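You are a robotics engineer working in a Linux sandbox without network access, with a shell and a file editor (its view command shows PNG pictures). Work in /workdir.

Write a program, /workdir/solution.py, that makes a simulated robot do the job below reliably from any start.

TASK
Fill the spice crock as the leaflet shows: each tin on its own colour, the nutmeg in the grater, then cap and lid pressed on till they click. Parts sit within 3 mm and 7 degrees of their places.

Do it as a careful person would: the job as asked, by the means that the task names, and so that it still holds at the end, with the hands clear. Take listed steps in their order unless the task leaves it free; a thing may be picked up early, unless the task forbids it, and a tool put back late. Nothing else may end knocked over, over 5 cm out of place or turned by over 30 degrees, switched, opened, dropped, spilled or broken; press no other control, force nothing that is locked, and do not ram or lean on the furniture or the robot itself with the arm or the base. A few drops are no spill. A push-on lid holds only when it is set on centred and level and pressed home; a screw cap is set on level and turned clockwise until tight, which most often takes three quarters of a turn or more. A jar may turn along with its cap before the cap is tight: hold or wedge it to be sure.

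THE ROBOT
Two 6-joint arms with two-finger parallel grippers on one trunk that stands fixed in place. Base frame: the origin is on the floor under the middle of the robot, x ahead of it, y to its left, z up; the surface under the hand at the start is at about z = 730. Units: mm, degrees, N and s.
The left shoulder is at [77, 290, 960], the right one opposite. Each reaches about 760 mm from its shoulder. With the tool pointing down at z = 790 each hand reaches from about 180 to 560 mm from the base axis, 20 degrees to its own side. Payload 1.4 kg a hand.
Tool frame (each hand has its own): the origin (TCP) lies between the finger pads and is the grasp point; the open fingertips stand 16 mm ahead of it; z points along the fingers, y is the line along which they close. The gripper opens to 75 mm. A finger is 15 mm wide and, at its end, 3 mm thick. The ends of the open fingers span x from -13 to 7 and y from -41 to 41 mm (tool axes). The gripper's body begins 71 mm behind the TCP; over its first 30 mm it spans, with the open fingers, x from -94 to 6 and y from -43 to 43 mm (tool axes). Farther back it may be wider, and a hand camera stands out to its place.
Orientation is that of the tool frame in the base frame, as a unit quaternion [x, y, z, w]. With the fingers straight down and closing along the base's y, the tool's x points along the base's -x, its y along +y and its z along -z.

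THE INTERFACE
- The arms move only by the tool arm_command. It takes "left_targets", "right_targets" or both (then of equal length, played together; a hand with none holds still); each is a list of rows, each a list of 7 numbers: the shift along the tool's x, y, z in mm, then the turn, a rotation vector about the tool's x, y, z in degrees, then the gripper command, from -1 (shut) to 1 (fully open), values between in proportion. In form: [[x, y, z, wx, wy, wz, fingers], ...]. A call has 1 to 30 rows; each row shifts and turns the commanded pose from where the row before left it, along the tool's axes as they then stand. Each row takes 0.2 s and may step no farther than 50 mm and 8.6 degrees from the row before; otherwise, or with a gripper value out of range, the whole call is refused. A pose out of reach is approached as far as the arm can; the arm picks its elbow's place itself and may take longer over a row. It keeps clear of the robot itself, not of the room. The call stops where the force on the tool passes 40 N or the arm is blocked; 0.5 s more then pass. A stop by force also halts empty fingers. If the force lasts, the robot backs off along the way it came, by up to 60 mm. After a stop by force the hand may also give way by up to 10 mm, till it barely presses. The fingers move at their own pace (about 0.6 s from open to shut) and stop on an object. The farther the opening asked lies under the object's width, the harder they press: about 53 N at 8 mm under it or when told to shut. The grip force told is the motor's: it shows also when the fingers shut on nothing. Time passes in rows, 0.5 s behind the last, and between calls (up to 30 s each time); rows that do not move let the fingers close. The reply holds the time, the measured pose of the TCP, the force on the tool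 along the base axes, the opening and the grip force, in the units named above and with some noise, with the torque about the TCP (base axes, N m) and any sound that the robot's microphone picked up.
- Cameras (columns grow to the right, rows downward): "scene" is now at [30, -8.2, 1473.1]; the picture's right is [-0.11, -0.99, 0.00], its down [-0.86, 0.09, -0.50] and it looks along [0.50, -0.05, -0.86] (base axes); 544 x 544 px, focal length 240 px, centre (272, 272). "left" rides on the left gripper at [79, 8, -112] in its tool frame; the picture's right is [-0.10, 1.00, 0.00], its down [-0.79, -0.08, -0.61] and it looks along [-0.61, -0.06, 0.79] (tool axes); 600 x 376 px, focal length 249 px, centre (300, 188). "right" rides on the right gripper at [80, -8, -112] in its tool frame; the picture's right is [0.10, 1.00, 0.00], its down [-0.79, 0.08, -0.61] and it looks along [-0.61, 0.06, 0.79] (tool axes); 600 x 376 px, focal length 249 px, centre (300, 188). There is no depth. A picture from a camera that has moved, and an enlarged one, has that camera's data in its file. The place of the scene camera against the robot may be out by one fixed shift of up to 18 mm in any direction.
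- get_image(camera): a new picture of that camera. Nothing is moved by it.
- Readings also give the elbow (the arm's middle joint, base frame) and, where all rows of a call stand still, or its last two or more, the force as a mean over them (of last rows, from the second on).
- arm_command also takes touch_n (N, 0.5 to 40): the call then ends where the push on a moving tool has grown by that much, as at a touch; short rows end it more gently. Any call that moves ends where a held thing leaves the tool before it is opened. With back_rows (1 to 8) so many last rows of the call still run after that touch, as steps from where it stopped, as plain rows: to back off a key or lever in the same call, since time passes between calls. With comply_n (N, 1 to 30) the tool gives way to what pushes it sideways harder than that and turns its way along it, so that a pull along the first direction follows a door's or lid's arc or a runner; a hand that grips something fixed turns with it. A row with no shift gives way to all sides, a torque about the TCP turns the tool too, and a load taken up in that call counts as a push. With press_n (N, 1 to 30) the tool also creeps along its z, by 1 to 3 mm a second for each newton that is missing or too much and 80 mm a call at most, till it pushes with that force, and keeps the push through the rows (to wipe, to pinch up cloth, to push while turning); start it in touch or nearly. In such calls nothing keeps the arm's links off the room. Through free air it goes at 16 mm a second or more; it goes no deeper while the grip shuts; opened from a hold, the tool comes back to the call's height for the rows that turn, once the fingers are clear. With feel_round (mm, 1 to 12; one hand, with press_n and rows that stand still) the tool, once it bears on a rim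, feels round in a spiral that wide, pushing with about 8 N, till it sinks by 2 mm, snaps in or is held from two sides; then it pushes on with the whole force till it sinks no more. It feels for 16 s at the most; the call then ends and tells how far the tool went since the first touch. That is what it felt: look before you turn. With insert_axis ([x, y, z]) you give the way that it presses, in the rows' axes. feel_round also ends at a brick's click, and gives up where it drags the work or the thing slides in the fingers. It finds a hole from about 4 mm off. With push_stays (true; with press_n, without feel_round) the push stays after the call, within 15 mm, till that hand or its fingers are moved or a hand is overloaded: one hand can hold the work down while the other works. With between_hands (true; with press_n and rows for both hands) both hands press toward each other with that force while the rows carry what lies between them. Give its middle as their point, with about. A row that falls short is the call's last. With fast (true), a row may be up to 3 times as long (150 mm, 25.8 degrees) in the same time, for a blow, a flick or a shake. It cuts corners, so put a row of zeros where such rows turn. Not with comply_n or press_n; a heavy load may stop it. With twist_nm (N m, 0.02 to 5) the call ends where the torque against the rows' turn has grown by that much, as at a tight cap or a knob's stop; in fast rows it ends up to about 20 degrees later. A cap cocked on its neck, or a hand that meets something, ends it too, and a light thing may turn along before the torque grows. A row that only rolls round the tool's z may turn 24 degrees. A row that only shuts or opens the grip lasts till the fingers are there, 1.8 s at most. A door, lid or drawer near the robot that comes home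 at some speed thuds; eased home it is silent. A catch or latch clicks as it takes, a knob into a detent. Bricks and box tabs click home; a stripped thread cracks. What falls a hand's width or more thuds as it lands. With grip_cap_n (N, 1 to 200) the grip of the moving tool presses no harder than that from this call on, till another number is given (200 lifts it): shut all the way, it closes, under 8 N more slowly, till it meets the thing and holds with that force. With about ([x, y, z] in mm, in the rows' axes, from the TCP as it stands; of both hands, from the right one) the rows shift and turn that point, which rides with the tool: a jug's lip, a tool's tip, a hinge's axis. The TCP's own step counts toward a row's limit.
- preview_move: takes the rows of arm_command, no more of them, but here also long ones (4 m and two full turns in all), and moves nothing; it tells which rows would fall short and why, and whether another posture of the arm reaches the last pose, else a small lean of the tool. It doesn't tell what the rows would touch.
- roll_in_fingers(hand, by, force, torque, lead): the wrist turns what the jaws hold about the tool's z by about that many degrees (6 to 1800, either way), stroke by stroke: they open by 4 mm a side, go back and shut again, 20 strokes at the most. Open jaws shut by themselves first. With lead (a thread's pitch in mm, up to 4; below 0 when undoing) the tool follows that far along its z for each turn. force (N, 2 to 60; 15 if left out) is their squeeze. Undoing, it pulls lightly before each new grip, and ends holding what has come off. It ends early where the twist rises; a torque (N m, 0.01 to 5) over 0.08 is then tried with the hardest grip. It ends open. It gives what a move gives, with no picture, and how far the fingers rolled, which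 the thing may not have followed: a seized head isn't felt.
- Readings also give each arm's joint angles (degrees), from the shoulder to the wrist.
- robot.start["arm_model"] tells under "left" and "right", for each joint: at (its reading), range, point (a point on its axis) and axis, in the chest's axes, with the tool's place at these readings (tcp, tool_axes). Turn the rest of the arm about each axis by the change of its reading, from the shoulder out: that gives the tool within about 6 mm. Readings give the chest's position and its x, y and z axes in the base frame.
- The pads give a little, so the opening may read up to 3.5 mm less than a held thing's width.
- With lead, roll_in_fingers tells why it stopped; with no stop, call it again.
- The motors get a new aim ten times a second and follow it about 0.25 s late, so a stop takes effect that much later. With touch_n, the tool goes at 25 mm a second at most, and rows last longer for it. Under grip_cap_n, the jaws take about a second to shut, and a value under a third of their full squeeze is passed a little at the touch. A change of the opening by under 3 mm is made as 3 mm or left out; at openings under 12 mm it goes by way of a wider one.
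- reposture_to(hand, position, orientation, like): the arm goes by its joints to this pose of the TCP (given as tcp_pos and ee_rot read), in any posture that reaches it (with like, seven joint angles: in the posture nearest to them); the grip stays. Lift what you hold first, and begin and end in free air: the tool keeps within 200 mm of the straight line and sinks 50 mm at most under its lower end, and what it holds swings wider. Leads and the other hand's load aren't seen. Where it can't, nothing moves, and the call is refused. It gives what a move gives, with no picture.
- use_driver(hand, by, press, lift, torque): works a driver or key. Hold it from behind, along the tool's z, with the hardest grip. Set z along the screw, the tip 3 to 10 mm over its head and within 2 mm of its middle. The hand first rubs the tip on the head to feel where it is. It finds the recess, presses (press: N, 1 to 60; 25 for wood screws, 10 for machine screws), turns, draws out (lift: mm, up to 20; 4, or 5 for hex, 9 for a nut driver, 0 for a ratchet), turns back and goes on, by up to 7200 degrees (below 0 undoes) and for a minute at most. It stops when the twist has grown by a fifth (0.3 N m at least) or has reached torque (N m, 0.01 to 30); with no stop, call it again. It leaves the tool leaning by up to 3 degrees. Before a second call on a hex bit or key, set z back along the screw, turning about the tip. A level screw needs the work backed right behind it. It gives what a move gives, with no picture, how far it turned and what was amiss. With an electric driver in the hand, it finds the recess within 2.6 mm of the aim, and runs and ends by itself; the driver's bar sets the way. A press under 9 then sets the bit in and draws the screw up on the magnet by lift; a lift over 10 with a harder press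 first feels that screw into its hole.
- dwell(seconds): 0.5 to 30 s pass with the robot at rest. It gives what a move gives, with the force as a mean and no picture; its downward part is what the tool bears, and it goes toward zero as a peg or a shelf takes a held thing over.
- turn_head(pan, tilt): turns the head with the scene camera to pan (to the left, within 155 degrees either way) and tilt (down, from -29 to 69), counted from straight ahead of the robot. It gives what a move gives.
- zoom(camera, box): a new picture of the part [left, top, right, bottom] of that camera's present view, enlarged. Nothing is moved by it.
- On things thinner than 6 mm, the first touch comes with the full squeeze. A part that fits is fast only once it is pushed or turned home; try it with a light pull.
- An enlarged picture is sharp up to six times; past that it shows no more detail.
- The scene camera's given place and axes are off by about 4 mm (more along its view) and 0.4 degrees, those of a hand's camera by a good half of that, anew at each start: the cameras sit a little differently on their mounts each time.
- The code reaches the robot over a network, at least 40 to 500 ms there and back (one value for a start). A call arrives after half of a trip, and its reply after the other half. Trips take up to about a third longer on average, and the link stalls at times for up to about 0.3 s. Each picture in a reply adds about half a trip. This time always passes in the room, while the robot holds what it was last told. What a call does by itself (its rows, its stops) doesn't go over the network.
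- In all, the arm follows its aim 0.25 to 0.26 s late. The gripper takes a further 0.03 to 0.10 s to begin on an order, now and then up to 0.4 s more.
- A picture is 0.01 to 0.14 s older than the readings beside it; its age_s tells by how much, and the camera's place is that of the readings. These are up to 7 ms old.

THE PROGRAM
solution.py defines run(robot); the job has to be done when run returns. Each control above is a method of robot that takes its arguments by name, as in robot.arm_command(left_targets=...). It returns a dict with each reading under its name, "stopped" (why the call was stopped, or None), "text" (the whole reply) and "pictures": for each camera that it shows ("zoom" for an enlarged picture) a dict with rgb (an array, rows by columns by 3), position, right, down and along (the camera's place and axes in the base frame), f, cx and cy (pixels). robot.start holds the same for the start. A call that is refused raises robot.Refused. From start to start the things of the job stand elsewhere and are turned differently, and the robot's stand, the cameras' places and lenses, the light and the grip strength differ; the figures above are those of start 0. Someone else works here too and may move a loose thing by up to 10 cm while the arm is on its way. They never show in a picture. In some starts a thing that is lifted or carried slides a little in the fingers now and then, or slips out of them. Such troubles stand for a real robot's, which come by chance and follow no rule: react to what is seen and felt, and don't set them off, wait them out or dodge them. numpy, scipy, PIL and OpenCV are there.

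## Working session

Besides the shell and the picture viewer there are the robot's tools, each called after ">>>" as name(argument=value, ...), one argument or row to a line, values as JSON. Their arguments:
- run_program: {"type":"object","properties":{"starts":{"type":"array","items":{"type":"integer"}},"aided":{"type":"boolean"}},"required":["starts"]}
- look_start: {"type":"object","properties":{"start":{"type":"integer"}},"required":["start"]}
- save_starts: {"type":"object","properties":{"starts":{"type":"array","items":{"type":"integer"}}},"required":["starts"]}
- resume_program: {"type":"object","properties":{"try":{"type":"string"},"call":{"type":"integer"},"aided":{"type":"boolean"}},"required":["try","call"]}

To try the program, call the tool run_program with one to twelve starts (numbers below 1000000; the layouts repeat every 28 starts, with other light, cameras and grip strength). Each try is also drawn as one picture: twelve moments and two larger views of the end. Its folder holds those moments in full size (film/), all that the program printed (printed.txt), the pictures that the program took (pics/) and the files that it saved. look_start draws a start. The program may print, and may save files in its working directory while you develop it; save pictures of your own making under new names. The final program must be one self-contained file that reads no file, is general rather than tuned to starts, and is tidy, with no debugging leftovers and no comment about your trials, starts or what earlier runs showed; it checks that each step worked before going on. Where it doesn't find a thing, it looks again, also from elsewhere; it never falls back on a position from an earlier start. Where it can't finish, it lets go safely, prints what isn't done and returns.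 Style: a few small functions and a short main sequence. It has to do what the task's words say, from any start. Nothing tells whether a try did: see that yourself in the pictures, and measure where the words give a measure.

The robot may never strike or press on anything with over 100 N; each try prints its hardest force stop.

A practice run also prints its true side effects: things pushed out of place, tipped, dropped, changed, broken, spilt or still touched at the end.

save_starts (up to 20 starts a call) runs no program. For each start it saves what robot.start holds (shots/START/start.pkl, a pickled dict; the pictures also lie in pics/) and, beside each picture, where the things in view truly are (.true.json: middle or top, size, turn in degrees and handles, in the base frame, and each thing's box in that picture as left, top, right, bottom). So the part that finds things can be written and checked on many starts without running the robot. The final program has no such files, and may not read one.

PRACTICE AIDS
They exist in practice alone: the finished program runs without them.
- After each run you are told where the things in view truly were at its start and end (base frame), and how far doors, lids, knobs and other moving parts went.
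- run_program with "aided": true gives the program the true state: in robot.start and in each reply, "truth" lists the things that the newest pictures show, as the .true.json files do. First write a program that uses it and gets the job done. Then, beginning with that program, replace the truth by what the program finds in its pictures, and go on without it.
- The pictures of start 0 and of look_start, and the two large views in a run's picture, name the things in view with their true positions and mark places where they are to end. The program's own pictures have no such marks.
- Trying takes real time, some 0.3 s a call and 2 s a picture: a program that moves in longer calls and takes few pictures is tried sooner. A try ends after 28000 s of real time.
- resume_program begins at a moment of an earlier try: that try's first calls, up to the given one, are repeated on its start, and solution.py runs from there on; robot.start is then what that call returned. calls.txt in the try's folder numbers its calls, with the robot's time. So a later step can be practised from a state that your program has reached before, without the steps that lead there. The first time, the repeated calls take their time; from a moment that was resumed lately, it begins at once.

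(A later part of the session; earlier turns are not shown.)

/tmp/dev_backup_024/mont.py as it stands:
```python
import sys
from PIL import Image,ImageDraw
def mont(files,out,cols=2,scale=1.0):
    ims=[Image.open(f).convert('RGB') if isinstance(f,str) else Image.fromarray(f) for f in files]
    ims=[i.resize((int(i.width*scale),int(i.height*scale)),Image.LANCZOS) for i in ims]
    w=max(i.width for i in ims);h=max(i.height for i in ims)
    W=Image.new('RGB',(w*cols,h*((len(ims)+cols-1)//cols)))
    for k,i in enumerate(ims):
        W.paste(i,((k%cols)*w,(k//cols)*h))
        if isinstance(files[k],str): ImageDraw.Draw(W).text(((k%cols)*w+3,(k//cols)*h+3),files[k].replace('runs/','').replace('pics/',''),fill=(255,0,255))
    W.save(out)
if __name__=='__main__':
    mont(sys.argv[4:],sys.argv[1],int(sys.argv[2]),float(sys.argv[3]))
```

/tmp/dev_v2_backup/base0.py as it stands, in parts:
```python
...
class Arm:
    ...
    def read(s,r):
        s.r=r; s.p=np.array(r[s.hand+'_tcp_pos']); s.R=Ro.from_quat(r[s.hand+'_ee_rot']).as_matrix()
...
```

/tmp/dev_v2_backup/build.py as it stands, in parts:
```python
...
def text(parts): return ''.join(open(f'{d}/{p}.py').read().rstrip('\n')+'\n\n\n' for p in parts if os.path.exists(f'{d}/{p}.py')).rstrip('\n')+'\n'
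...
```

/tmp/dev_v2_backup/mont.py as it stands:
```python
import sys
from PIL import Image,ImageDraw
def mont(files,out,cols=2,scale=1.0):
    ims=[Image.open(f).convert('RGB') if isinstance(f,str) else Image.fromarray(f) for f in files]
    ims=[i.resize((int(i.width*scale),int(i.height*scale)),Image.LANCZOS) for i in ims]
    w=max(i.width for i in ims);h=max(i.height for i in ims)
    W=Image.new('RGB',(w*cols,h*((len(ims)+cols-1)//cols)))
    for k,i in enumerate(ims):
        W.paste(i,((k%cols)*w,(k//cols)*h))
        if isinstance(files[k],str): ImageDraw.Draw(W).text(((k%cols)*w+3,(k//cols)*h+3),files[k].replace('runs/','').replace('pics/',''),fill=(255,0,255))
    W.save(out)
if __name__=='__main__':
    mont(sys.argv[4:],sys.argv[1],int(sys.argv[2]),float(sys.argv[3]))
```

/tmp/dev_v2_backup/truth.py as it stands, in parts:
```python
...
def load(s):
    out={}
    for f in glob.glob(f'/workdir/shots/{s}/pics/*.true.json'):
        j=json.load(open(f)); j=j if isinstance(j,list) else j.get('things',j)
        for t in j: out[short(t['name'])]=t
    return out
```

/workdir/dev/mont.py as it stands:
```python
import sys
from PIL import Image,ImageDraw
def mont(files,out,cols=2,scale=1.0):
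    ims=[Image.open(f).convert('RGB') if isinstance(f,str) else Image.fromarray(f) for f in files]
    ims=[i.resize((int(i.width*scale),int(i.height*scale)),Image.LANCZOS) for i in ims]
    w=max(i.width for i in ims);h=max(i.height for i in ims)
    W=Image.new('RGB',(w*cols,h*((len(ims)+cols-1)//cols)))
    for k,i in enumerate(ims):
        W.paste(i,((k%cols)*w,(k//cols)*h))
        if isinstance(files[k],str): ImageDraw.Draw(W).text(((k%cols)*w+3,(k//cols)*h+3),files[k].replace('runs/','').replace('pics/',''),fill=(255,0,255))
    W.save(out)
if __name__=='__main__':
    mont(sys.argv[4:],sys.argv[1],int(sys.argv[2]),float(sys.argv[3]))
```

>>> run_program(
  starts=[200,201,202,203,204,205,206,207,208,209,210,211],
)

```text
start 200: the program ran to its end; ended at 878 s after 437 calls; force stops 0; side effects: none; picture: runs/031_start200/film.png
truly, at the start (base frame, mm): round spice crock middle [523.0, 40.0, 759.0], turned -90.0 degrees; paprika wedge tin middle [370.0, -255.0, 752.0], turned 19.0 degrees; ginger wedge tin middle [577.0, -295.0, 764.0], turned -150.0 degrees; bay wedge tin middle [479.0, -301.0, 764.0], turned 150.0 degrees; turmeric wedge tin middle [578.0, -119.0, 764.0], turned 170.0 degrees; sumac wedge tin middle [431.0, -424.0, 764.0], turned -27.0 degrees; mace wedge tin middle [576.0, -213.0, 764.0], turned 135.0 degrees; juniper wedge tin middle [612.0, -419.0, 764.0], turned 20.0 degrees; cloves wedge tin middle [374.0, -148.0, 752.0], turned 23.0 degrees; nutmeg grater middle [426.0, 453.0, 763.0], turned -62.0 degrees; whole nutmeg middle [615.0, 493.0, 752.0], turned 31.0 degrees; spice crock lid middle [482.0, 269.0, 775.0], turned 13.0 degrees; grey work board middle [527.0, 40.0, 738.0], turned -90.0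 degrees
truly, at the end (base frame, mm): round spice crock middle [523.0, 40.0, 759.0], turned -90.0 degrees; paprika wedge tin middle [523.0, -11.0, 772.0], turned -91.0 degrees; ginger wedge tin middle [561.0, 4.0, 772.0], turned -45.0 degrees; bay wedge tin middle [577.0, 41.0, 772.0], turned -1.0 degrees; turmeric wedge tin middle [562.0, 78.0, 772.0], turned 45.0 degrees; sumac wedge tin middle [524.0, 95.0, 772.0], turned 89.0 degrees; mace wedge tin middle [487.0, 79.0, 772.0], turned 135.0 degrees; juniper wedge tin middle [470.0, 42.0, 772.0], turned 180.0 degrees; cloves wedge tin middle [487.0, 4.0, 772.0], turned -135.0 degrees; nutmeg grater middle [524.0, 40.0, 771.0], turned -83.0 degrees; whole nutmeg middle [524.0, 43.0, 764.0], turned -19.0 degrees; spice crock lid middle [523.0, 40.0, 803.0], turned -17.0 degrees
Looking again: the bay is not where it was.
The crock is filled and closed.

start 201: the program ran to its end; ended at 983 s after 500 calls; force stops 0; side effects: none; picture: runs/031_start201/film.png
truly, at the start (base frame, mm): round spice crock middle [523.0, -60.0, 759.0], turned -90.0 degrees; paprika wedge tin middle [468.0, -284.0, 764.0], turned -115.0 degrees; ginger wedge tin middle [577.0, -395.0, 764.0], turned -150.0 degrees; bay wedge tin middle [372.0, -381.0, 752.0], turned -172.0 degrees; turmeric wedge tin middle [578.0, -219.0, 764.0], turned 170.0 degrees; sumac wedge tin middle [473.0, -529.0, 764.0], turned 10.0 degrees; mace wedge tin middle [576.0, -313.0, 764.0], turned 135.0 degrees; juniper wedge tin middle [575.0, -543.0, 761.0], turned -101.0 degrees; cloves wedge tin middle [360.0, -275.0, 752.0], turned 29.0 degrees; nutmeg grater middle [673.0, 376.0, 745.0], turned 85.0 degrees; whole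 nutmeg middle [499.0, 325.0, 752.0], turned 22.0 degrees; grater cap middle [443.0, 361.0, 749.0], turned -139.0 degrees; spice crock lid middle [558.0, 180.0, 775.0], turned 5.0 degrees
truly, at the end (base frame, mm): round spice crock middle [524.0, -60.0, 759.0], turned -90.0 degrees; turmeric wedge tin middle [562.0, -21.0, 772.0], turned 46.0 degrees; nutmeg grater middle [523.0, -60.0, 771.0], turned 14.0 degrees; whole nutmeg middle [521.0, -60.0, 764.0], turned -6.0 degrees; grater cap middle [523.0, -60.0, 789.0], turned 165.0 degrees; spice crock lid middle [524.0, -60.0, 803.0], turned -40.0 degrees
Looking again: the juniper is not in the fingers.
The crock is filled and closed.

start 202: the program ran to its end; ended at 837 s after 395 calls; force stops 0; side effects: none; picture: runs/031_start202/film.png
truly, at the start (base frame, mm): round spice crock middle [455.0, 0.0, 759.0], turned -87.0 degrees; paprika wedge tin middle [424.0, -250.0, 764.0], turned -177.0 degrees; ginger wedge tin middle [525.0, -332.0, 764.0], turned -147.0 degrees; bay wedge tin middle [336.0, -261.0, 756.0], turned 77.0 degrees; turmeric wedge tin middle [518.0, -157.0, 764.0], turned 173.0 degrees; sumac wedge tin middle [408.0, -456.0, 764.0], turned -23.0 degrees; mace wedge tin middle [520.0, -250.0, 764.0], turned 138.0 degrees; juniper wedge tin middle [516.0, -458.0, 764.0], turned -99.0 degrees; cloves wedge tin middle [382.0, -159.0, 764.0], turned -104.0 degrees; nutmeg grater middle [356.0, 513.0, 746.0], turned -175.0 degrees; whole nutmeg middle [523.0, 451.0, 752.0], turned 56.0 degrees; grater cap middle [470.0, 436.0, 749.0], turned 31.0 degrees; spice crock lid middle [449.0, 222.0, 775.0], turned -87.0 degrees; grey work board middle [459.0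, 0.0, 738.0], turned -87.0 degrees
truly, at the end (base frame, mm): round spice crock middle [460.0, -3.0, 759.0], turned -88.0 degrees; paprika wedge tin middle [461.0, -56.0, 772.0], turned -88.0 degrees; ginger wedge tin middle [499.0, -38.0, 772.0], turned -43.0 degrees; bay wedge tin middle [514.0, 1.0, 772.0], turned 2.0 degrees; turmeric wedge tin middle [497.0, 36.0, 772.0], turned 47.0 degrees; mace wedge tin middle [420.0, 33.0, 772.0], turned 137.0 degrees; cloves wedge tin middle [425.0, -40.0, 772.0], turned -132.0 degrees; nutmeg grater middle [460.0, -2.0, 771.0], turned 109.0 degrees; whole nutmeg middle [458.0, -1.0, 764.0], turned 0.0 degrees; grater cap middle [460.0, -2.0, 789.0], turned -32.0 degrees; spice crock lid middle [460.0, -3.0, 803.0], turned -121.0 degrees
The crock is filled and closed.

start 203: the program ran to its end; ended at 895 s after 368 calls; force stops 0; side effects: none; picture: runs/031_start203/film.png
truly, at the start (base frame, mm): round spice crock middle [473.0, 40.0, 759.0], turned -90.0 degrees; paprika wedge tin middle [415.0, -275.0, 764.0], turned 172.0 degrees; ginger wedge tin middle [527.0, -295.0, 764.0], turned -150.0 degrees; bay wedge tin middle [324.0, -235.0, 752.0], turned -83.0 degrees; turmeric wedge tin middle [528.0, -119.0, 764.0], turned 170.0 degrees; sumac wedge tin middle [410.0, -427.0, 764.0], turned 15.0 degrees; mace wedge tin middle [526.0, -213.0, 764.0], turned 135.0 degrees; juniper wedge tin middle [502.0, -428.0, 764.0], turned 69.0 degrees; cloves wedge tin middle [348.0, -144.0, 759.0], turned -28.0 degrees; nutmeg grater middle [394.0, 465.0, 763.0], turned -122.0 degrees; whole nutmeg middle [582.0, 452.0, 752.0], turned 30.0 degrees; grater cap middle [514.0, 519.0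, 745.0], turned 53.0 degrees; spice crock lid middle [477.0, 262.0, 775.0], turned -90.0 degrees; grey work board middle [477.0, 40.0, 738.0], turned -90.0 degrees; spice crock leaflet middle [742.0, 103.0, 863.0], turned -97.0 degrees
truly, at the end (base frame, mm): round spice crock middle [474.0, 40.0, 759.0], turned -90.0 degrees; paprika wedge tin middle [473.0, -12.0, 772.0], turned -90.0 degrees; ginger wedge tin middle [512.0, 3.0, 772.0], turned -45.0 degrees; turmeric wedge tin middle [512.0, 78.0, 772.0], turned 45.0 degrees; mace wedge tin middle [435.0, 79.0, 772.0], turned 135.0 degrees; cloves wedge tin middle [437.0, 4.0, 772.0], turned -135.0 degrees; nutmeg grater middle [474.0, 40.0, 771.0], turned -177.0 degrees; whole nutmeg middle [475.0, 41.0, 764.0], turned -23.0 degrees; grater cap middle [474.0, 40.0, 789.0], turned -57.0 degrees; spice crock lid middle [474.0, 40.0, 803.0], turned -119.0 degrees
The crock is filled and closed.

start 204: the program ran to its end; ended at 687 s after 349 calls; force stops 0; side effects: none; picture: runs/031_start204/film.png
truly, at the start (base frame, mm): round spice crock middle [473.0, -110.0, 759.0], turned -90.0 degrees; paprika wedge tin middle [323.0, -297.0, 752.0], turned 68.0 degrees; ginger wedge tin middle [527.0, -445.0, 764.0], turned -150.0 degrees; bay wedge tin middle [429.0, -451.0, 764.0], turned 150.0 degrees; turmeric wedge tin middle [528.0, -269.0, 764.0], turned 170.0 degrees; sumac wedge tin middle [428.0, -533.0, 764.0], turned -135.0 degrees; mace wedge tin middle [526.0, -363.0, 764.0], turned 135.0 degrees; juniper wedge tin middle [528.0, -537.0, 764.0], turned -170.0 degrees; cloves wedge tin middle [331.0, -392.0, 752.0], turned 66.0 degrees; nutmeg grater middle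 [375.0, 285.0, 763.0], turned -36.0 degrees; whole nutmeg middle [495.0, 343.0, 752.0], turned 41.0 degrees; grater cap middle [512.0, 263.0, 749.0], turned 145.0 degrees; spice crock lid middle [477.0, 112.0, 775.0], turned -90.0 degrees; grey work board middle [477.0, -110.0, 738.0], turned -90.0 degrees; spice crock leaflet middle [715.0, -224.0, 863.0], turned -96.0 degrees
truly, at the end (base frame, mm): round spice crock middle [473.0, -110.0, 759.0], turned -90.0 degrees; nutmeg grater middle [474.0, -110.0, 771.0], turned -55.0 degrees; whole nutmeg middle [475.0, -108.0, 764.0], turned -22.0 degrees; spice crock lid middle [473.0, -110.0, 803.0], turned -90.0 degrees
The crock is filled and closed.

start 205: the program ran to its end; ended at 846 s after 409 calls; force stops 0; side effects: none; picture: runs/031_start205/film.png
truly, at the start (base frame, mm): round spice crock middle [473.0, 43.0, 759.0], turned -90.0 degrees; paprika wedge tin middle [406.0, -247.0, 764.0], turned -162.0 degrees; ginger wedge tin middle [524.0, -292.0, 764.0], turned -150.0 degrees; bay wedge tin middle [316.0, -299.0, 752.0], turned 82.0 degrees; turmeric wedge tin middle [516.0, -100.0, 764.0], turned 98.0 degrees; sumac wedge tin middle [403.0, -398.0, 764.0], turned -118.0 degrees; mace wedge tin middle [523.0, -210.0, 764.0], turned 135.0 degrees; juniper wedge tin middle [523.0, -450.0, 759.0], turned 104.0 degrees; cloves wedge tin middle [330.0, -107.0, 752.0], turned -139.0 degrees; nutmeg grater middle [381.0, 399.0, 763.0], turned -37.0 degrees; grater cap middle [474.0, 521.0, 746.0], turned -118.0 degrees; spice crock lid middle [376.0, 258.0, 775.0], turned -4.0 degrees; grey work board middle [477.0, 43.0, 738.0], turned -90.0 degrees
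truly, at the end (base frame, mm): round spice crock middle [473.0, 43.0, 759.0], turned -90.0 degrees; paprika wedge tin middle [472.0, -10.0, 772.0], turned -91.0 degrees; ginger wedge tin middle [510.0, 7.0, 772.0], turned -45.0 degrees; bay wedge tin middle [527.0, 43.0, 772.0], turned -2.0 degrees; turmeric wedge tin middle [512.0, 81.0, 772.0], turned 44.0 degrees; sumac wedge tin middle [473.0, 97.0, 772.0], turned 90.0 degrees; mace wedge tin middle [435.0, 82.0, 772.0], turned 135.0 degrees; juniper wedge tin middle [420.0, 43.0, 772.0], turned 180.0 degrees; cloves wedge tin middle [435.0, 6.0, 772.0], turned -135.0 degrees; nutmeg grater middle [474.0, 43.0, 771.0], turned -68.0 degrees; grater cap middle [474.0, 43.0, 789.0], turned 111.0 degrees; spice crock lid middle [473.0, 43.0, 803.0], turned -35.0 degrees
Looking again: the cloves is not where it was.
The crock is filled and closed.

start 206: the program ran to its end; ended at 729 s after 365 calls; force stops 0; side effects: none; picture: runs/031_start206/film.png
truly, at the start (base frame, mm): round spice crock middle [472.0, -1.0, 759.0], turned -90.0 degrees; paprika wedge tin middle [371.0, -345.0, 764.0], turned -65.0 degrees; ginger wedge tin middle [528.0, -336.0, 764.0], turned -150.0 degrees; bay wedge tin middle [320.0, -225.0, 752.0], turned 97.0 degrees; turmeric wedge tin middle [528.0, -160.0, 764.0], turned 170.0 degrees; sumac wedge tin middle [388.0, -447.0, 764.0], turned -40.0 degrees; mace wedge tin middle [526.0, -254.0, 764.0], turned 135.0 degrees; juniper wedge tin middle [529.0, -428.0, 764.0], turned -170.0 degrees; cloves wedge tin middle [436.0, -179.0, 764.0], turned -4.0 degrees; nutmeg grater middle [503.0, 432.0, 763.0], turned 18.0 degrees; whole nutmeg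 middle [379.0, 420.0, 752.0], turned 170.0 degrees; grater cap middle [427.0, 474.0, 747.0], turned 6.0 degrees; spice crock lid middle [475.0, 221.0, 775.0], turned -90.0 degrees; grey work board middle [476.0, -1.0, 738.0], turned -90.0 degrees; spice crock leaflet middle [725.0, 66.0, 863.0], turned -89.0 degrees
truly, at the end (base frame, mm): round spice crock middle [473.0, -1.0, 759.0], turned -90.0 degrees; ginger wedge tin middle [510.0, -37.0, 772.0], turned -45.0 degrees; bay wedge tin middle [527.0, -1.0, 772.0], turned 0.0 degrees; turmeric wedge tin middle [511.0, 36.0, 772.0], turned 45.0 degrees; mace wedge tin middle [434.0, 36.0, 772.0], turned 135.0 degrees; juniper wedge tin middle [419.0, -1.0, 772.0], turned -180.0 degrees; cloves wedge tin middle [437.0, -38.0, 772.0], turned -135.0 degrees; nutmeg grater middle [473.0, -2.0, 771.0], turned -40.0 degrees; whole nutmeg middle [475.0, -3.0, 764.0], turned 90.0 degrees; grater cap middle [473.0, -2.0, 789.0], turned -124.0 degrees; spice crock lid middle [473.0, -1.0, 803.0], turned -137.0 degrees
The crock is filled and closed.

start 207: the program ran to its end; ended at 833 s after 432 calls; force stops 0; side effects: none; picture: runs/031_start207/film.png
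truly, at the start (base frame, mm): round spice crock middle [473.0, 40.0, 759.0], turned -90.0 degrees; paprika wedge tin middle [410.0, -167.0, 764.0], turned -107.0 degrees; ginger wedge tin middle [599.0, -307.0, 760.0], turned 94.0 degrees; bay wedge tin middle [429.0, -301.0, 764.0], turned 150.0 degrees; turmeric wedge tin middle [528.0, -119.0, 764.0], turned 170.0 degrees; sumac wedge tin middle [406.0, -422.0, 764.0], turned 71.0 degrees; mace wedge tin middle [526.0, -213.0, 764.0], turned 135.0 degrees; juniper wedge tin middle [552.0, -392.0, 764.0], turned 132.0 degrees; cloves wedge tin middle [321.0, -234.0, 752.0], turned 70.0 degrees; nutmeg grater middle [400.0, 464.0, 763.0], turned 133.0 degrees; whole nutmeg middle [554.0, 506.0, 752.0], turned -152.0 degrees; grater cap middle [464.0, 516.0, 746.0], turned 109.0 degrees; spice crock lid middle [479.0, 309.0, 775.0], turned 93.0 degrees; grey work board middle [477.0, 40.0, 738.0], turned -90.0 degrees
truly, at the end (base frame, mm): round spice crock middle [473.0, 40.0, 759.0], turned -90.0 degrees; paprika wedge tin middle [473.0, -12.0, 772.0], turned -90.0 degrees; ginger wedge tin middle [512.0, 3.0, 772.0], turned -45.0 degrees; bay wedge tin middle [527.0, 39.0, 772.0], turned -1.0 degrees; turmeric wedge tin middle [512.0, 77.0, 772.0], turned 45.0 degrees; mace wedge tin middle [436.0, 79.0, 772.0], turned 135.0 degrees; juniper wedge tin middle [419.0, 41.0, 772.0], turned 179.0 degrees; cloves wedge tin middle [435.0, 3.0, 772.0], turned -135.0 degrees; nutmeg grater middle [474.0, 40.0, 771.0], turned 55.0 degrees; whole nutmeg middle [475.0, 41.0, 764.0], turned 167.0 degrees; grater cap middle [474.0, 40.0, 789.0], turned -11.0 degrees; spice crock lid middle [473.0, 40.0, 803.0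], turned 56.0 degrees
Looking again: the turmeric is not where it was.
The crock is filled and closed.

start 208: the program ran to its end; ended at 917 s after 415 calls; force stops 0; side effects: none; picture: runs/031_start208/film.png
truly, at the start (base frame, mm): round spice crock middle [473.0, 40.0, 759.0], turned -90.0 degrees; paprika wedge tin middle [430.0, -208.0, 764.0], turned -180.0 degrees; ginger wedge tin middle [548.0, -327.0, 764.0], turned -92.0 degrees; bay wedge tin middle [429.0, -301.0, 764.0], turned 150.0 degrees; turmeric wedge tin middle [528.0, -119.0, 764.0], turned 170.0 degrees; sumac wedge tin middle [442.0, -453.0, 759.0], turned 64.0 degrees; mace wedge tin middle [562.0, -224.0, 764.0], turned -177.0 degrees; juniper wedge tin middle [568.0, -417.0, 764.0], turned 115.0 degrees; cloves wedge tin middle [331.0, -209.0, 752.0], turned 117.0 degrees; nutmeg grater middle [452.0, 547.0, 746.0], turned -6.0 degrees; whole nutmeg middle [456.0, 496.0, 752.0], turned 9.0 degrees; grater cap middle [512.0, 428.0, 749.0], turned -2.0 degrees; spice crock lid middle [414.0, 260.0, 775.0], turned -9.0 degrees; grey work board middle [477.0, 40.0, 738.0], turned -90.0 degrees
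truly, at the end (base frame, mm): round spice crock middle [479.0, 37.0, 759.0], turned -90.0 degrees; paprika wedge tin middle [479.0, -16.0, 772.0], turned -91.0 degrees; ginger wedge tin middle [516.0, 0.0, 772.0], turned -45.0 degrees; bay wedge tin middle [533.0, 37.0, 772.0], turned -1.0 degrees; turmeric wedge tin middle [518.0, 75.0, 772.0], turned 45.0 degrees; sumac wedge tin middle [479.0, 91.0, 772.0], turned 90.0 degrees; mace wedge tin middle [441.0, 76.0, 772.0], turned 135.0 degrees; juniper wedge tin middle [425.0, 39.0, 772.0], turned 180.0 degrees; cloves wedge tin middle [441.0, 0.0, 772.0], turned -135.0 degrees; nutmeg grater middle [480.0, 37.0, 771.0], turned -52.0 degrees; whole nutmeg middle [481.0, 36.0, 764.0], turned -56.0 degrees; grater cap middle [480.0, 37.0, 789.0], turned -68.0 degrees; spice crock lid middle [479.0, 37.0, 803.0], turned -31.0 degrees
The crock is filled and closed.

start 209: the program ran to its end; ended at 815 s after 359 calls; force stops 0; side effects: none; picture: runs/031_start209/film.png
truly, at the start (base frame, mm): round spice crock middle [487.0, -71.0, 759.0], turned -90.0 degrees; paprika wedge tin middle [323.0, -330.0, 752.0], turned -30.0 degrees; ginger wedge tin middle [538.0, -406.0, 764.0], turned -150.0 degrees; bay wedge tin middle [440.0, -412.0, 764.0], turned 150.0 degrees; turmeric wedge tin middle [540.0, -231.0, 764.0], turned 170.0 degrees; sumac wedge tin middle [426.0, -537.0, 764.0], turned 83.0 degrees; mace wedge tin middle [538.0, -324.0, 764.0], turned 135.0 degrees; juniper wedge tin middle [574.0, -536.0, 764.0], turned 170.0 degrees; cloves wedge tin middle [416.0, -234.0, 764.0], turned -6.0 degrees; nutmeg grater middle [429.0, 299.0, 763.0], turned -90.0 degrees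; whole nutmeg middle [399.0, 387.0, 752.0], turned 105.0 degrees; grater cap middle [534.0, 333.0, 749.0], turned 56.0 degrees; spice crock lid middle [493.0, 151.0, 775.0], turned -90.0 degrees; grey work board middle [491.0, -71.0, 738.0], turned -90.0 degrees
truly, at the end (base frame, mm): round spice crock middle [487.0, -71.0, 759.0], turned -90.0 degrees; paprika wedge tin middle [487.0, -123.0, 772.0], turned -91.0 degrees; ginger wedge tin middle [524.0, -108.0, 772.0], turned -46.0 degrees; bay wedge tin middle [541.0, -71.0, 772.0], turned -1.0 degrees; turmeric wedge tin middle [526.0, -34.0, 772.0], turned 44.0 degrees; sumac wedge tin middle [488.0, -17.0, 772.0], turned 89.0 degrees; mace wedge tin middle [451.0, -32.0, 772.0], turned 134.0 degrees; juniper wedge tin middle [434.0, -70.0, 772.0], turned 179.0 degrees; cloves wedge tin middle [450.0, -108.0, 772.0], turned -135.0 degrees; nutmeg grater middle [487.0, -71.0, 771.0], turned -130.0 degrees; whole nutmeg middle [486.0, -70.0, 764.0], turned 47.0 degrees; grater cap middle [487.0, -71.0, 789.0], turned 44.0 degrees; spice crock lid middle [487.0, -71.0, 803.0], turned -125.0 degrees
Looking again: the sumac is not where it was.
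The crock is filled and closed.

start 210: the program ran to its end; ended at 965 s after 433 calls; force stops 0; side effects: none; picture: runs/031_start210/film.png
truly, at the start (base frame, mm): round spice crock middle [524.0, 52.0, 759.0], turned -90.0 degrees; paprika wedge tin middle [363.0, -185.0, 752.0], turned -77.0 degrees; ginger wedge tin middle [575.0, -283.0, 764.0], turned -150.0 degrees; bay wedge tin middle [369.0, -295.0, 748.0], turned -86.0 degrees; turmeric wedge tin middle [576.0, -106.0, 764.0], turned 24.0 degrees; sumac wedge tin middle [451.0, -398.0, 764.0], turned 14.0 degrees; mace wedge tin middle [575.0, -202.0, 764.0], turned 135.0 degrees; juniper wedge tin middle [555.0, -437.0, 759.0], turned 144.0 degrees; cloves wedge tin middle [474.0, -168.0, 764.0], turned -122.0 degrees; nutmeg grater middle [437.0, 506.0, 763.0], turned -169.0 degrees; whole nutmeg middle [429.0, 413.0, 752.0], turned 148.0 degrees; grater cap middle [563.0, 488.0, 749.0], turned -78.0 degrees; spice crock lid middle [530.0, 274.0, 775.0], turned -90.0 degrees; grey work board middle [528.0, 52.0, 738.0], turned -90.0 degrees
truly, at the end (base frame, mm): round spice crock middle [526.0, 54.0, 759.0], turned -91.0 degrees; paprika wedge tin middle [526.0, 2.0, 772.0], turned -91.0 degrees; ginger wedge tin middle [562.0, 17.0, 772.0], turned -46.0 degrees; turmeric wedge tin middle [562.0, 90.0, 772.0], turned 44.0 degrees; mace wedge tin middle [489.0, 93.0, 772.0], turned 134.0 degrees; cloves wedge tin middle [489.0, 18.0, 772.0], turned -135.0 degrees; nutmeg grater middle [526.0, 54.0, 771.0], turned 121.0 degrees; whole nutmeg middle [525.0, 56.0, 764.0], turned 79.0 degrees; grater cap middle [526.0, 54.0, 789.0], turned -127.0 degrees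; spice crock lid middle [526.0, 54.0, 803.0], turned -63.0 degrees
Looking again: the bay is not in the fingers.
Looking again: stopped in row 5 (left hand): the held thing left the tool; the commanded pose is now the measured one.
The crock is filled and closed.

start 211: the program ran to its end; ended at 901 s after 396 calls; force stops 0; side effects: none; picture: runs/031_start211/film.png
truly, at the start (base frame, mm): round spice crock middle [484.0, -6.0, 759.0], turned -90.0 degrees; paprika wedge tin middle [440.0, -254.0, 764.0], turned 180.0 degrees; ginger wedge tin middle [537.0, -341.0, 764.0], turned -150.0 degrees; bay wedge tin middle [442.0, -331.0, 764.0], turned -173.0 degrees; turmeric wedge tin middle [538.0, -166.0, 764.0], turned 170.0 degrees; sumac wedge tin middle [399.0, -437.0, 764.0], turned 138.0 degrees; mace wedge tin middle [536.0, -259.0, 764.0], turned 135.0 degrees; juniper wedge tin middle [543.0, -453.0, 764.0], turned -30.0 degrees; cloves wedge tin middle [336.0, -155.0, 748.0], turned -92.0 degrees; nutmeg grater middle [587.0, 397.0, 763.0], turned 101.0 degrees; whole nutmeg middle [588.0, 335.0, 752.0], turned -152.0 degrees; grater cap middle [525.0, 475.0, 744.0], turned -52.0 degrees; spice crock lid middle [449.0, 229.0, 775.0], turned 175.0 degrees; grey work board middle [488.0, -6.0, 738.0], turned -90.0 degrees
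truly, at the end (base frame, mm): round spice crock middle [485.0, -6.0, 759.0], turned -90.0 degrees; turmeric wedge tin middle [523.0, 32.0, 772.0], turned 45.0 degrees; nutmeg grater middle [485.0, -6.0, 771.0], turned 56.0 degrees; whole nutmeg middle [485.0, -6.0, 764.0], turned 163.0 degrees; grater cap middle [485.0, -6.0, 789.0], turned -170.0 degrees; spice crock lid middle [485.0, -6.0, 803.0], turned 123.0 degrees
The crock is filled and closed.
```

```bash
cd /workdir; ls runs/031_start204 runs/031_start204/film; ls runs/031_start204/pics | tail -32 | tr '\n' ' '; tail -22 runs/031_start204/calls.txt | cut -c1-200; cat dev/hand.py
```

```text
runs/031_start204:
calls.txt
film
film.png
pics
printed.txt
solution.py

runs/031_start204/film:
00_0s.png
01_24s.png
02_69s.png
03_95s.png
04_132s.png
05_183s.png
06_230s.png
07_298s.png
08_368s.png
09_460s.png
10_574s.png
11_687s.png
348_zoom.json 348_zoom.png 350_zoom.json 350_zoom.png 352_zoom.json 352_zoom.png 359_zoom.json 359_zoom.png 360_zoom.json 360_zoom.png 361_zoom.json 361_zoom.png 362_zoom.json 362_zoom.png 363_zoom.json 363_zoom.png 366_zoom.json 366_zoom.png 368_zoom.json 368_zoom.png 373_zoom.json 373_zoom.png 376_zoom.json 376_zoom.png 378_zoom.json 378_zoom.png 380_zoom.json 380_zoom.png 390_zoom.json 390_zoom.png 391_zoom.json 391_zoom.png 328 644.6 s arm_command
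329 646.1 s arm_command
330 647.5 s arm_command
331 649.2 s arm_command
332 649.3 s zoom
333 656.4 s arm_command
334 659.8 s arm_command
335 660.0 s zoom
336 662.3 s arm_command
337 662.4 s zoom
338 664.7 s arm_command
339 664.9 s zoom
340 667.4 s arm_command
341 670.4 s arm_command
342 672.5 s arm_command
343 674.7 s arm_command
344 677.7 s arm_command
345 679.1 s arm_command
346 680.8 s arm_command
347 685.4 s arm_command
348 685.5 s zoom
349 687.0 s zoom
# list hand-camera pictures of a run: python3 hand.py RUN [out first count]
import sys,glob,json
from mont import mont
def hands(run):
    out=[]
    for f in sorted(glob.glob(f'/workdir/runs/{run}/pics/*_zoom.json')):
        j=json.load(open(f))
        if j['position'][2]<1300: out.append(f[:-4]+'png')
    return out
if __name__=='__main__':
    h=hands(sys.argv[1]); a,n=int(sys.argv[3]),int(sys.argv[4])
    import os; os.chdir(f'/workdir/runs/{sys.argv[1]}/pics')
    mont([f.split('/')[-1] for f in h[a:a+n]],sys.argv[2],5,0.42); print(len(h))
```

```bash
cd /workdir; cat > dev/prelid.py <<'E'
# montage of the head's close picture of the crock before the lid goes on, and at the end: python3 prelid.py 031 out
import sys,glob,json
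import numpy as np
from PIL import Image, ImageDraw
def close(run):
    out=[]
    for f in sorted(glob.glob(run+'/pics/*_zoom.json')):
        j=json.load(open(f)); out.append((f[:-4]+'png',j['position'][2]>1300,j['f']))
    # a stock-taking = two head pictures followed by three head pictures
    idx=[i for i in range(len(out)-4) if all(o[1] for o in out[i:i+5]) and out[i+1][2]>1.4*out[i][2] and out[i+1][2]>1.5*out[i+2][2] and out[i+1][2]>1.5*out[i+3][2]]
    return [out[i+1][0] for i in idx], out[-1][0]
runs=sorted(glob.glob(f'/workdir/runs/{sys.argv[1]}_start*')); W=330
for which,name in ((0,'a'),(1,'b')):
    M=Image.new('RGB',(W*4,W*((len(runs)+3)//4)))
    for k,r in enumerate(runs):
        c,l=close(r); im=Image.open(l if which else c[-1]).convert('RGB'); im.thumbnail((W,W)); ImageDraw.Draw(im).text((3,3),r.split('start')[1],fill=(255,0,0)); M.paste(im,(k%4*W,k//4*W))
    M.save(f'{sys.argv[2]}_{name}.png')
E
python3 dev/prelid.py 031 /tmp/pre031
```

```text
(no output)
```

View /tmp/pre031_a.png

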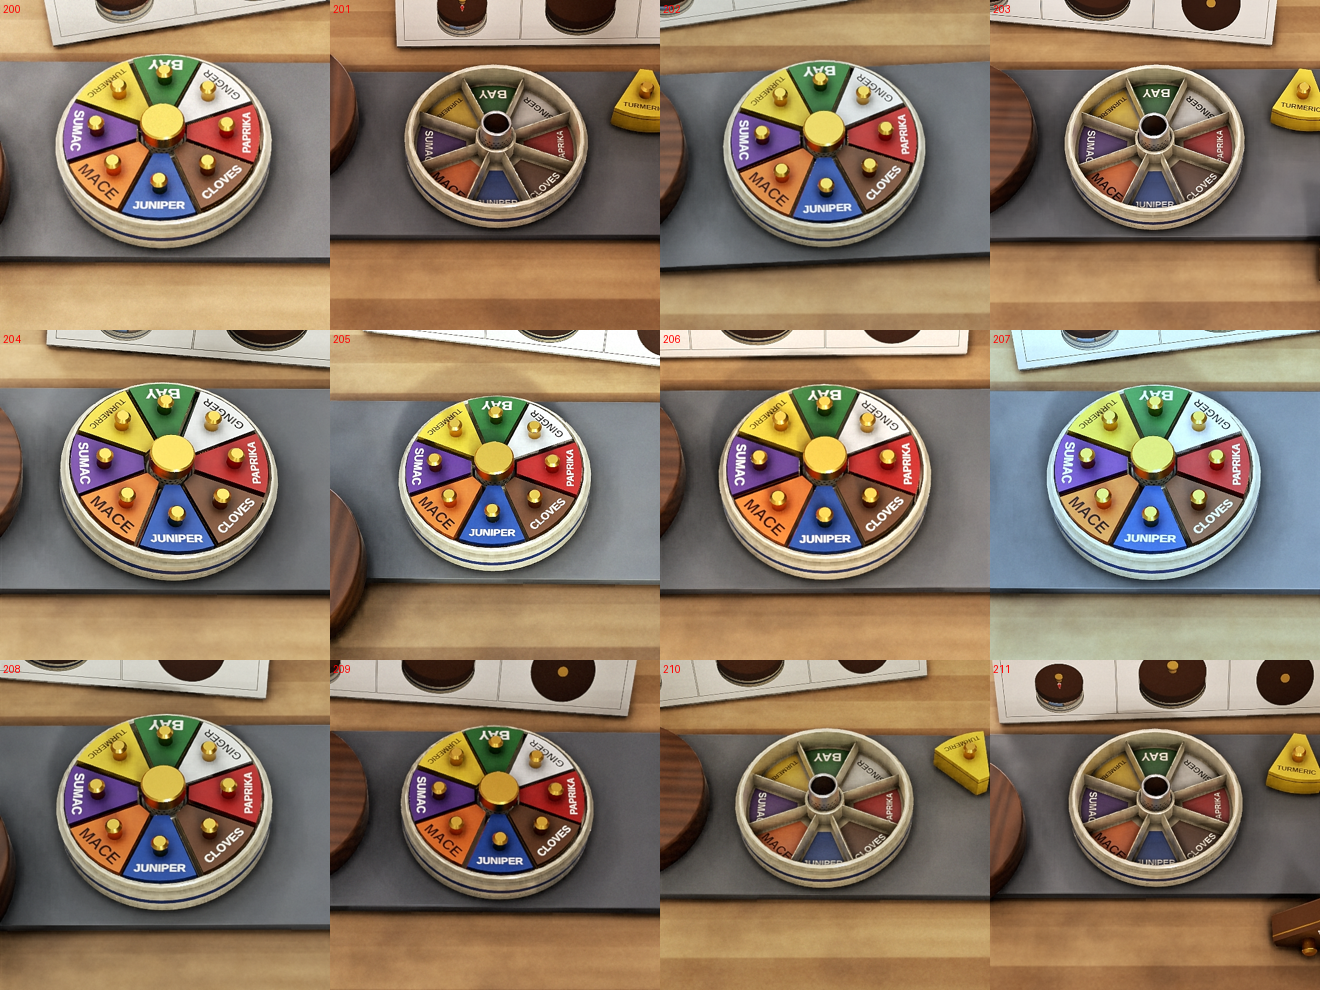

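View /tmp/pre031_b.png

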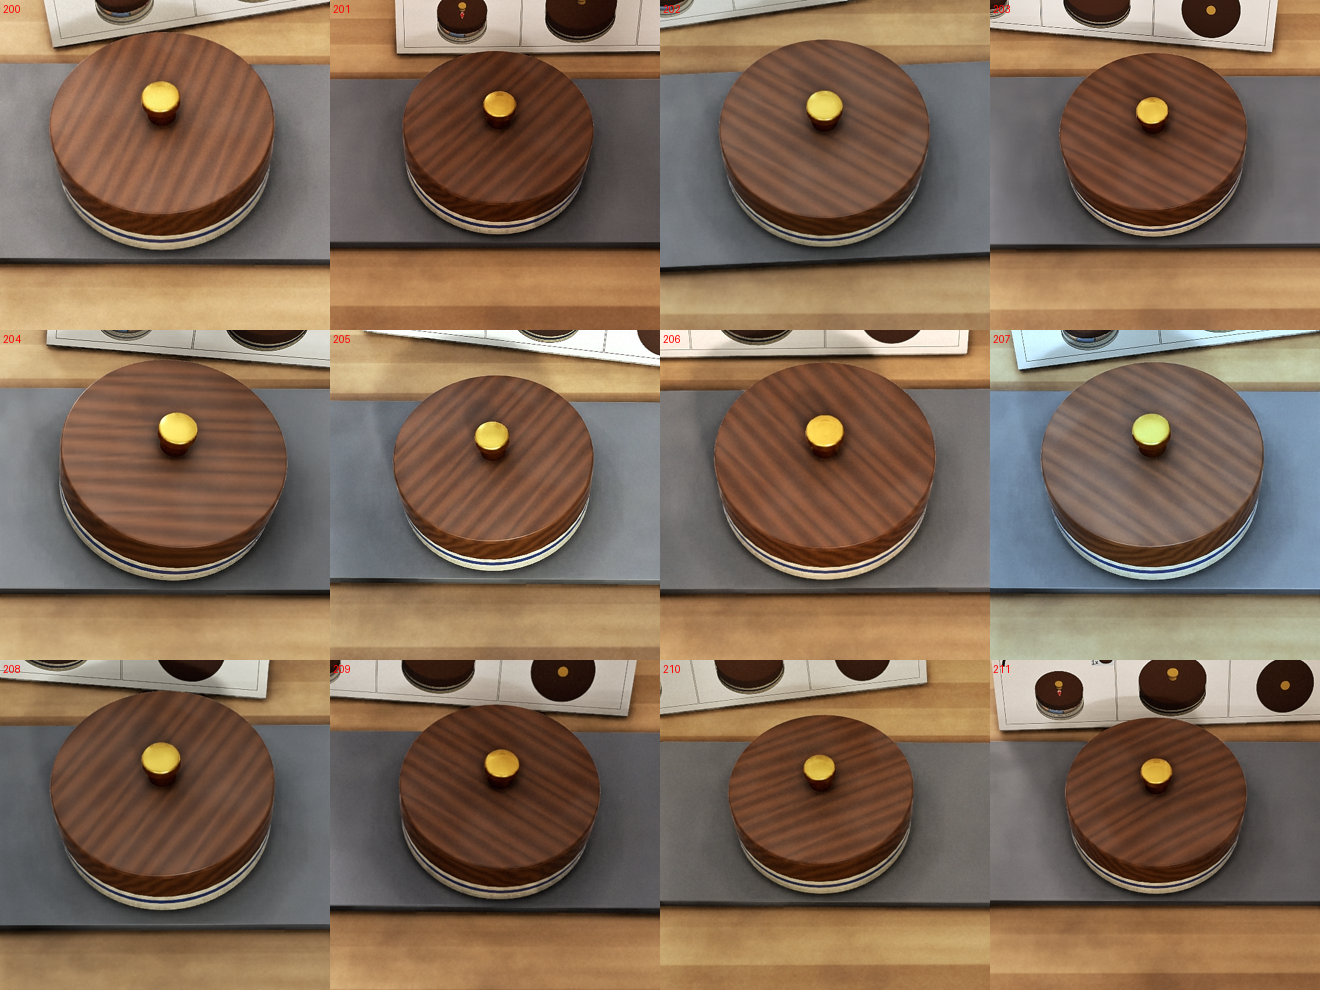

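```bash
cd /workdir; python3 - <<'E'
import re
s=open('dev/prelid.py').read()
a=s.index('    idx='); b=s.index('    return [out')
s=s[:a]+"    idx=[i for i in range(1,len(out)-4) if all(o[1] for o in out[i:i+5]) and not out[i-1][1]]\n"+s[b:]
s=s.replace("c[-1])","c[-2] if c[-1]>=sorted(glob.glob(r+'/pics/*_zoom.png'))[-7] else c[-1])")
open('dev/prelid.py','w').write(s)
E
python3 dev/prelid.py 031 /tmp/pre031
```

```text
(no output)
```

View /tmp/pre031_a.png

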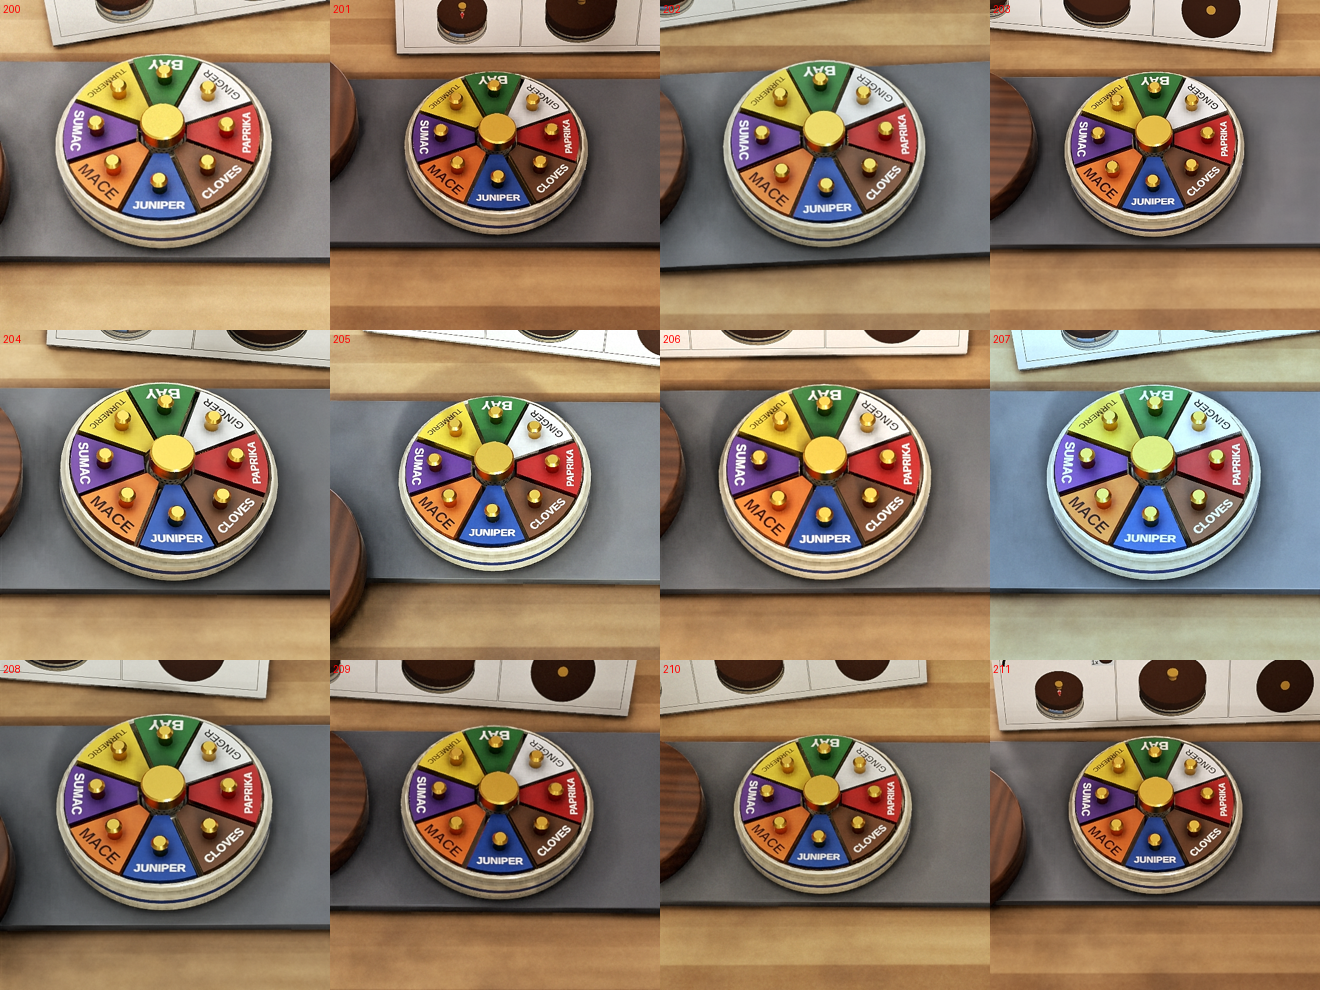

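```bash
cd /workdir/dev; python3 hand.py 031_start205 /tmp/h205.png 4 20
```

```text
86
```

View /tmp/h205.png

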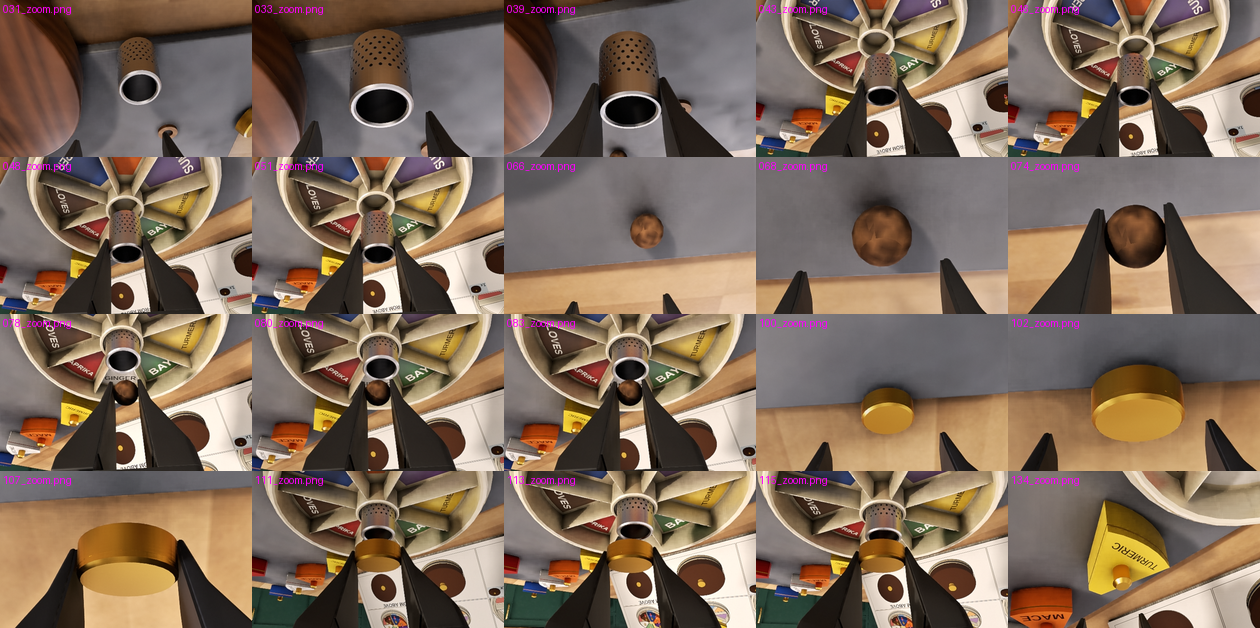

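View /workdir/runs/031_start205/film.png

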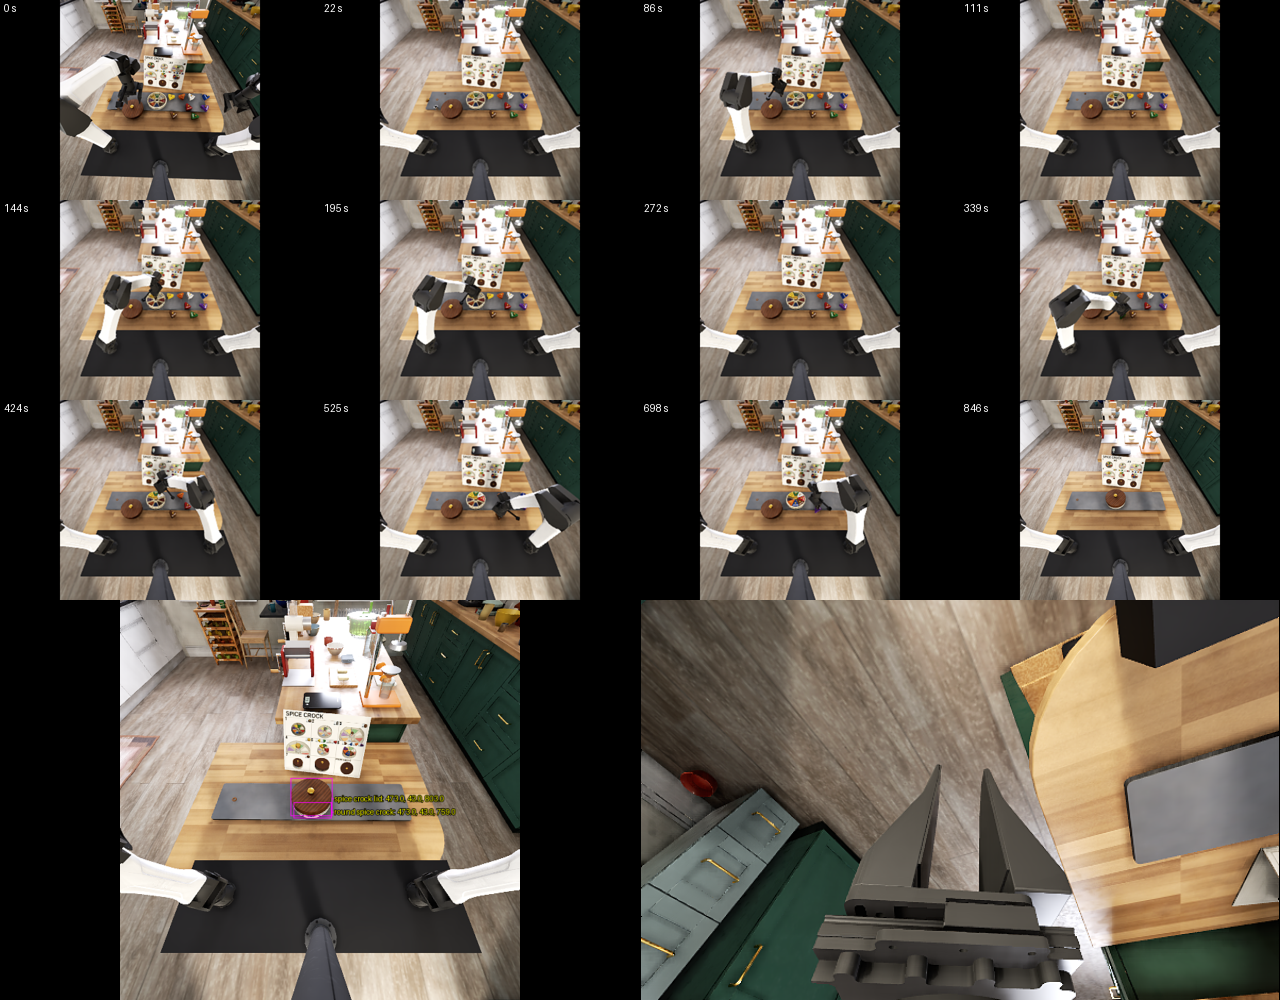

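```bash
cd /workdir/dev; python3 hand.py 031_start210 /tmp/h210.png 26 25
```

```text
89
```

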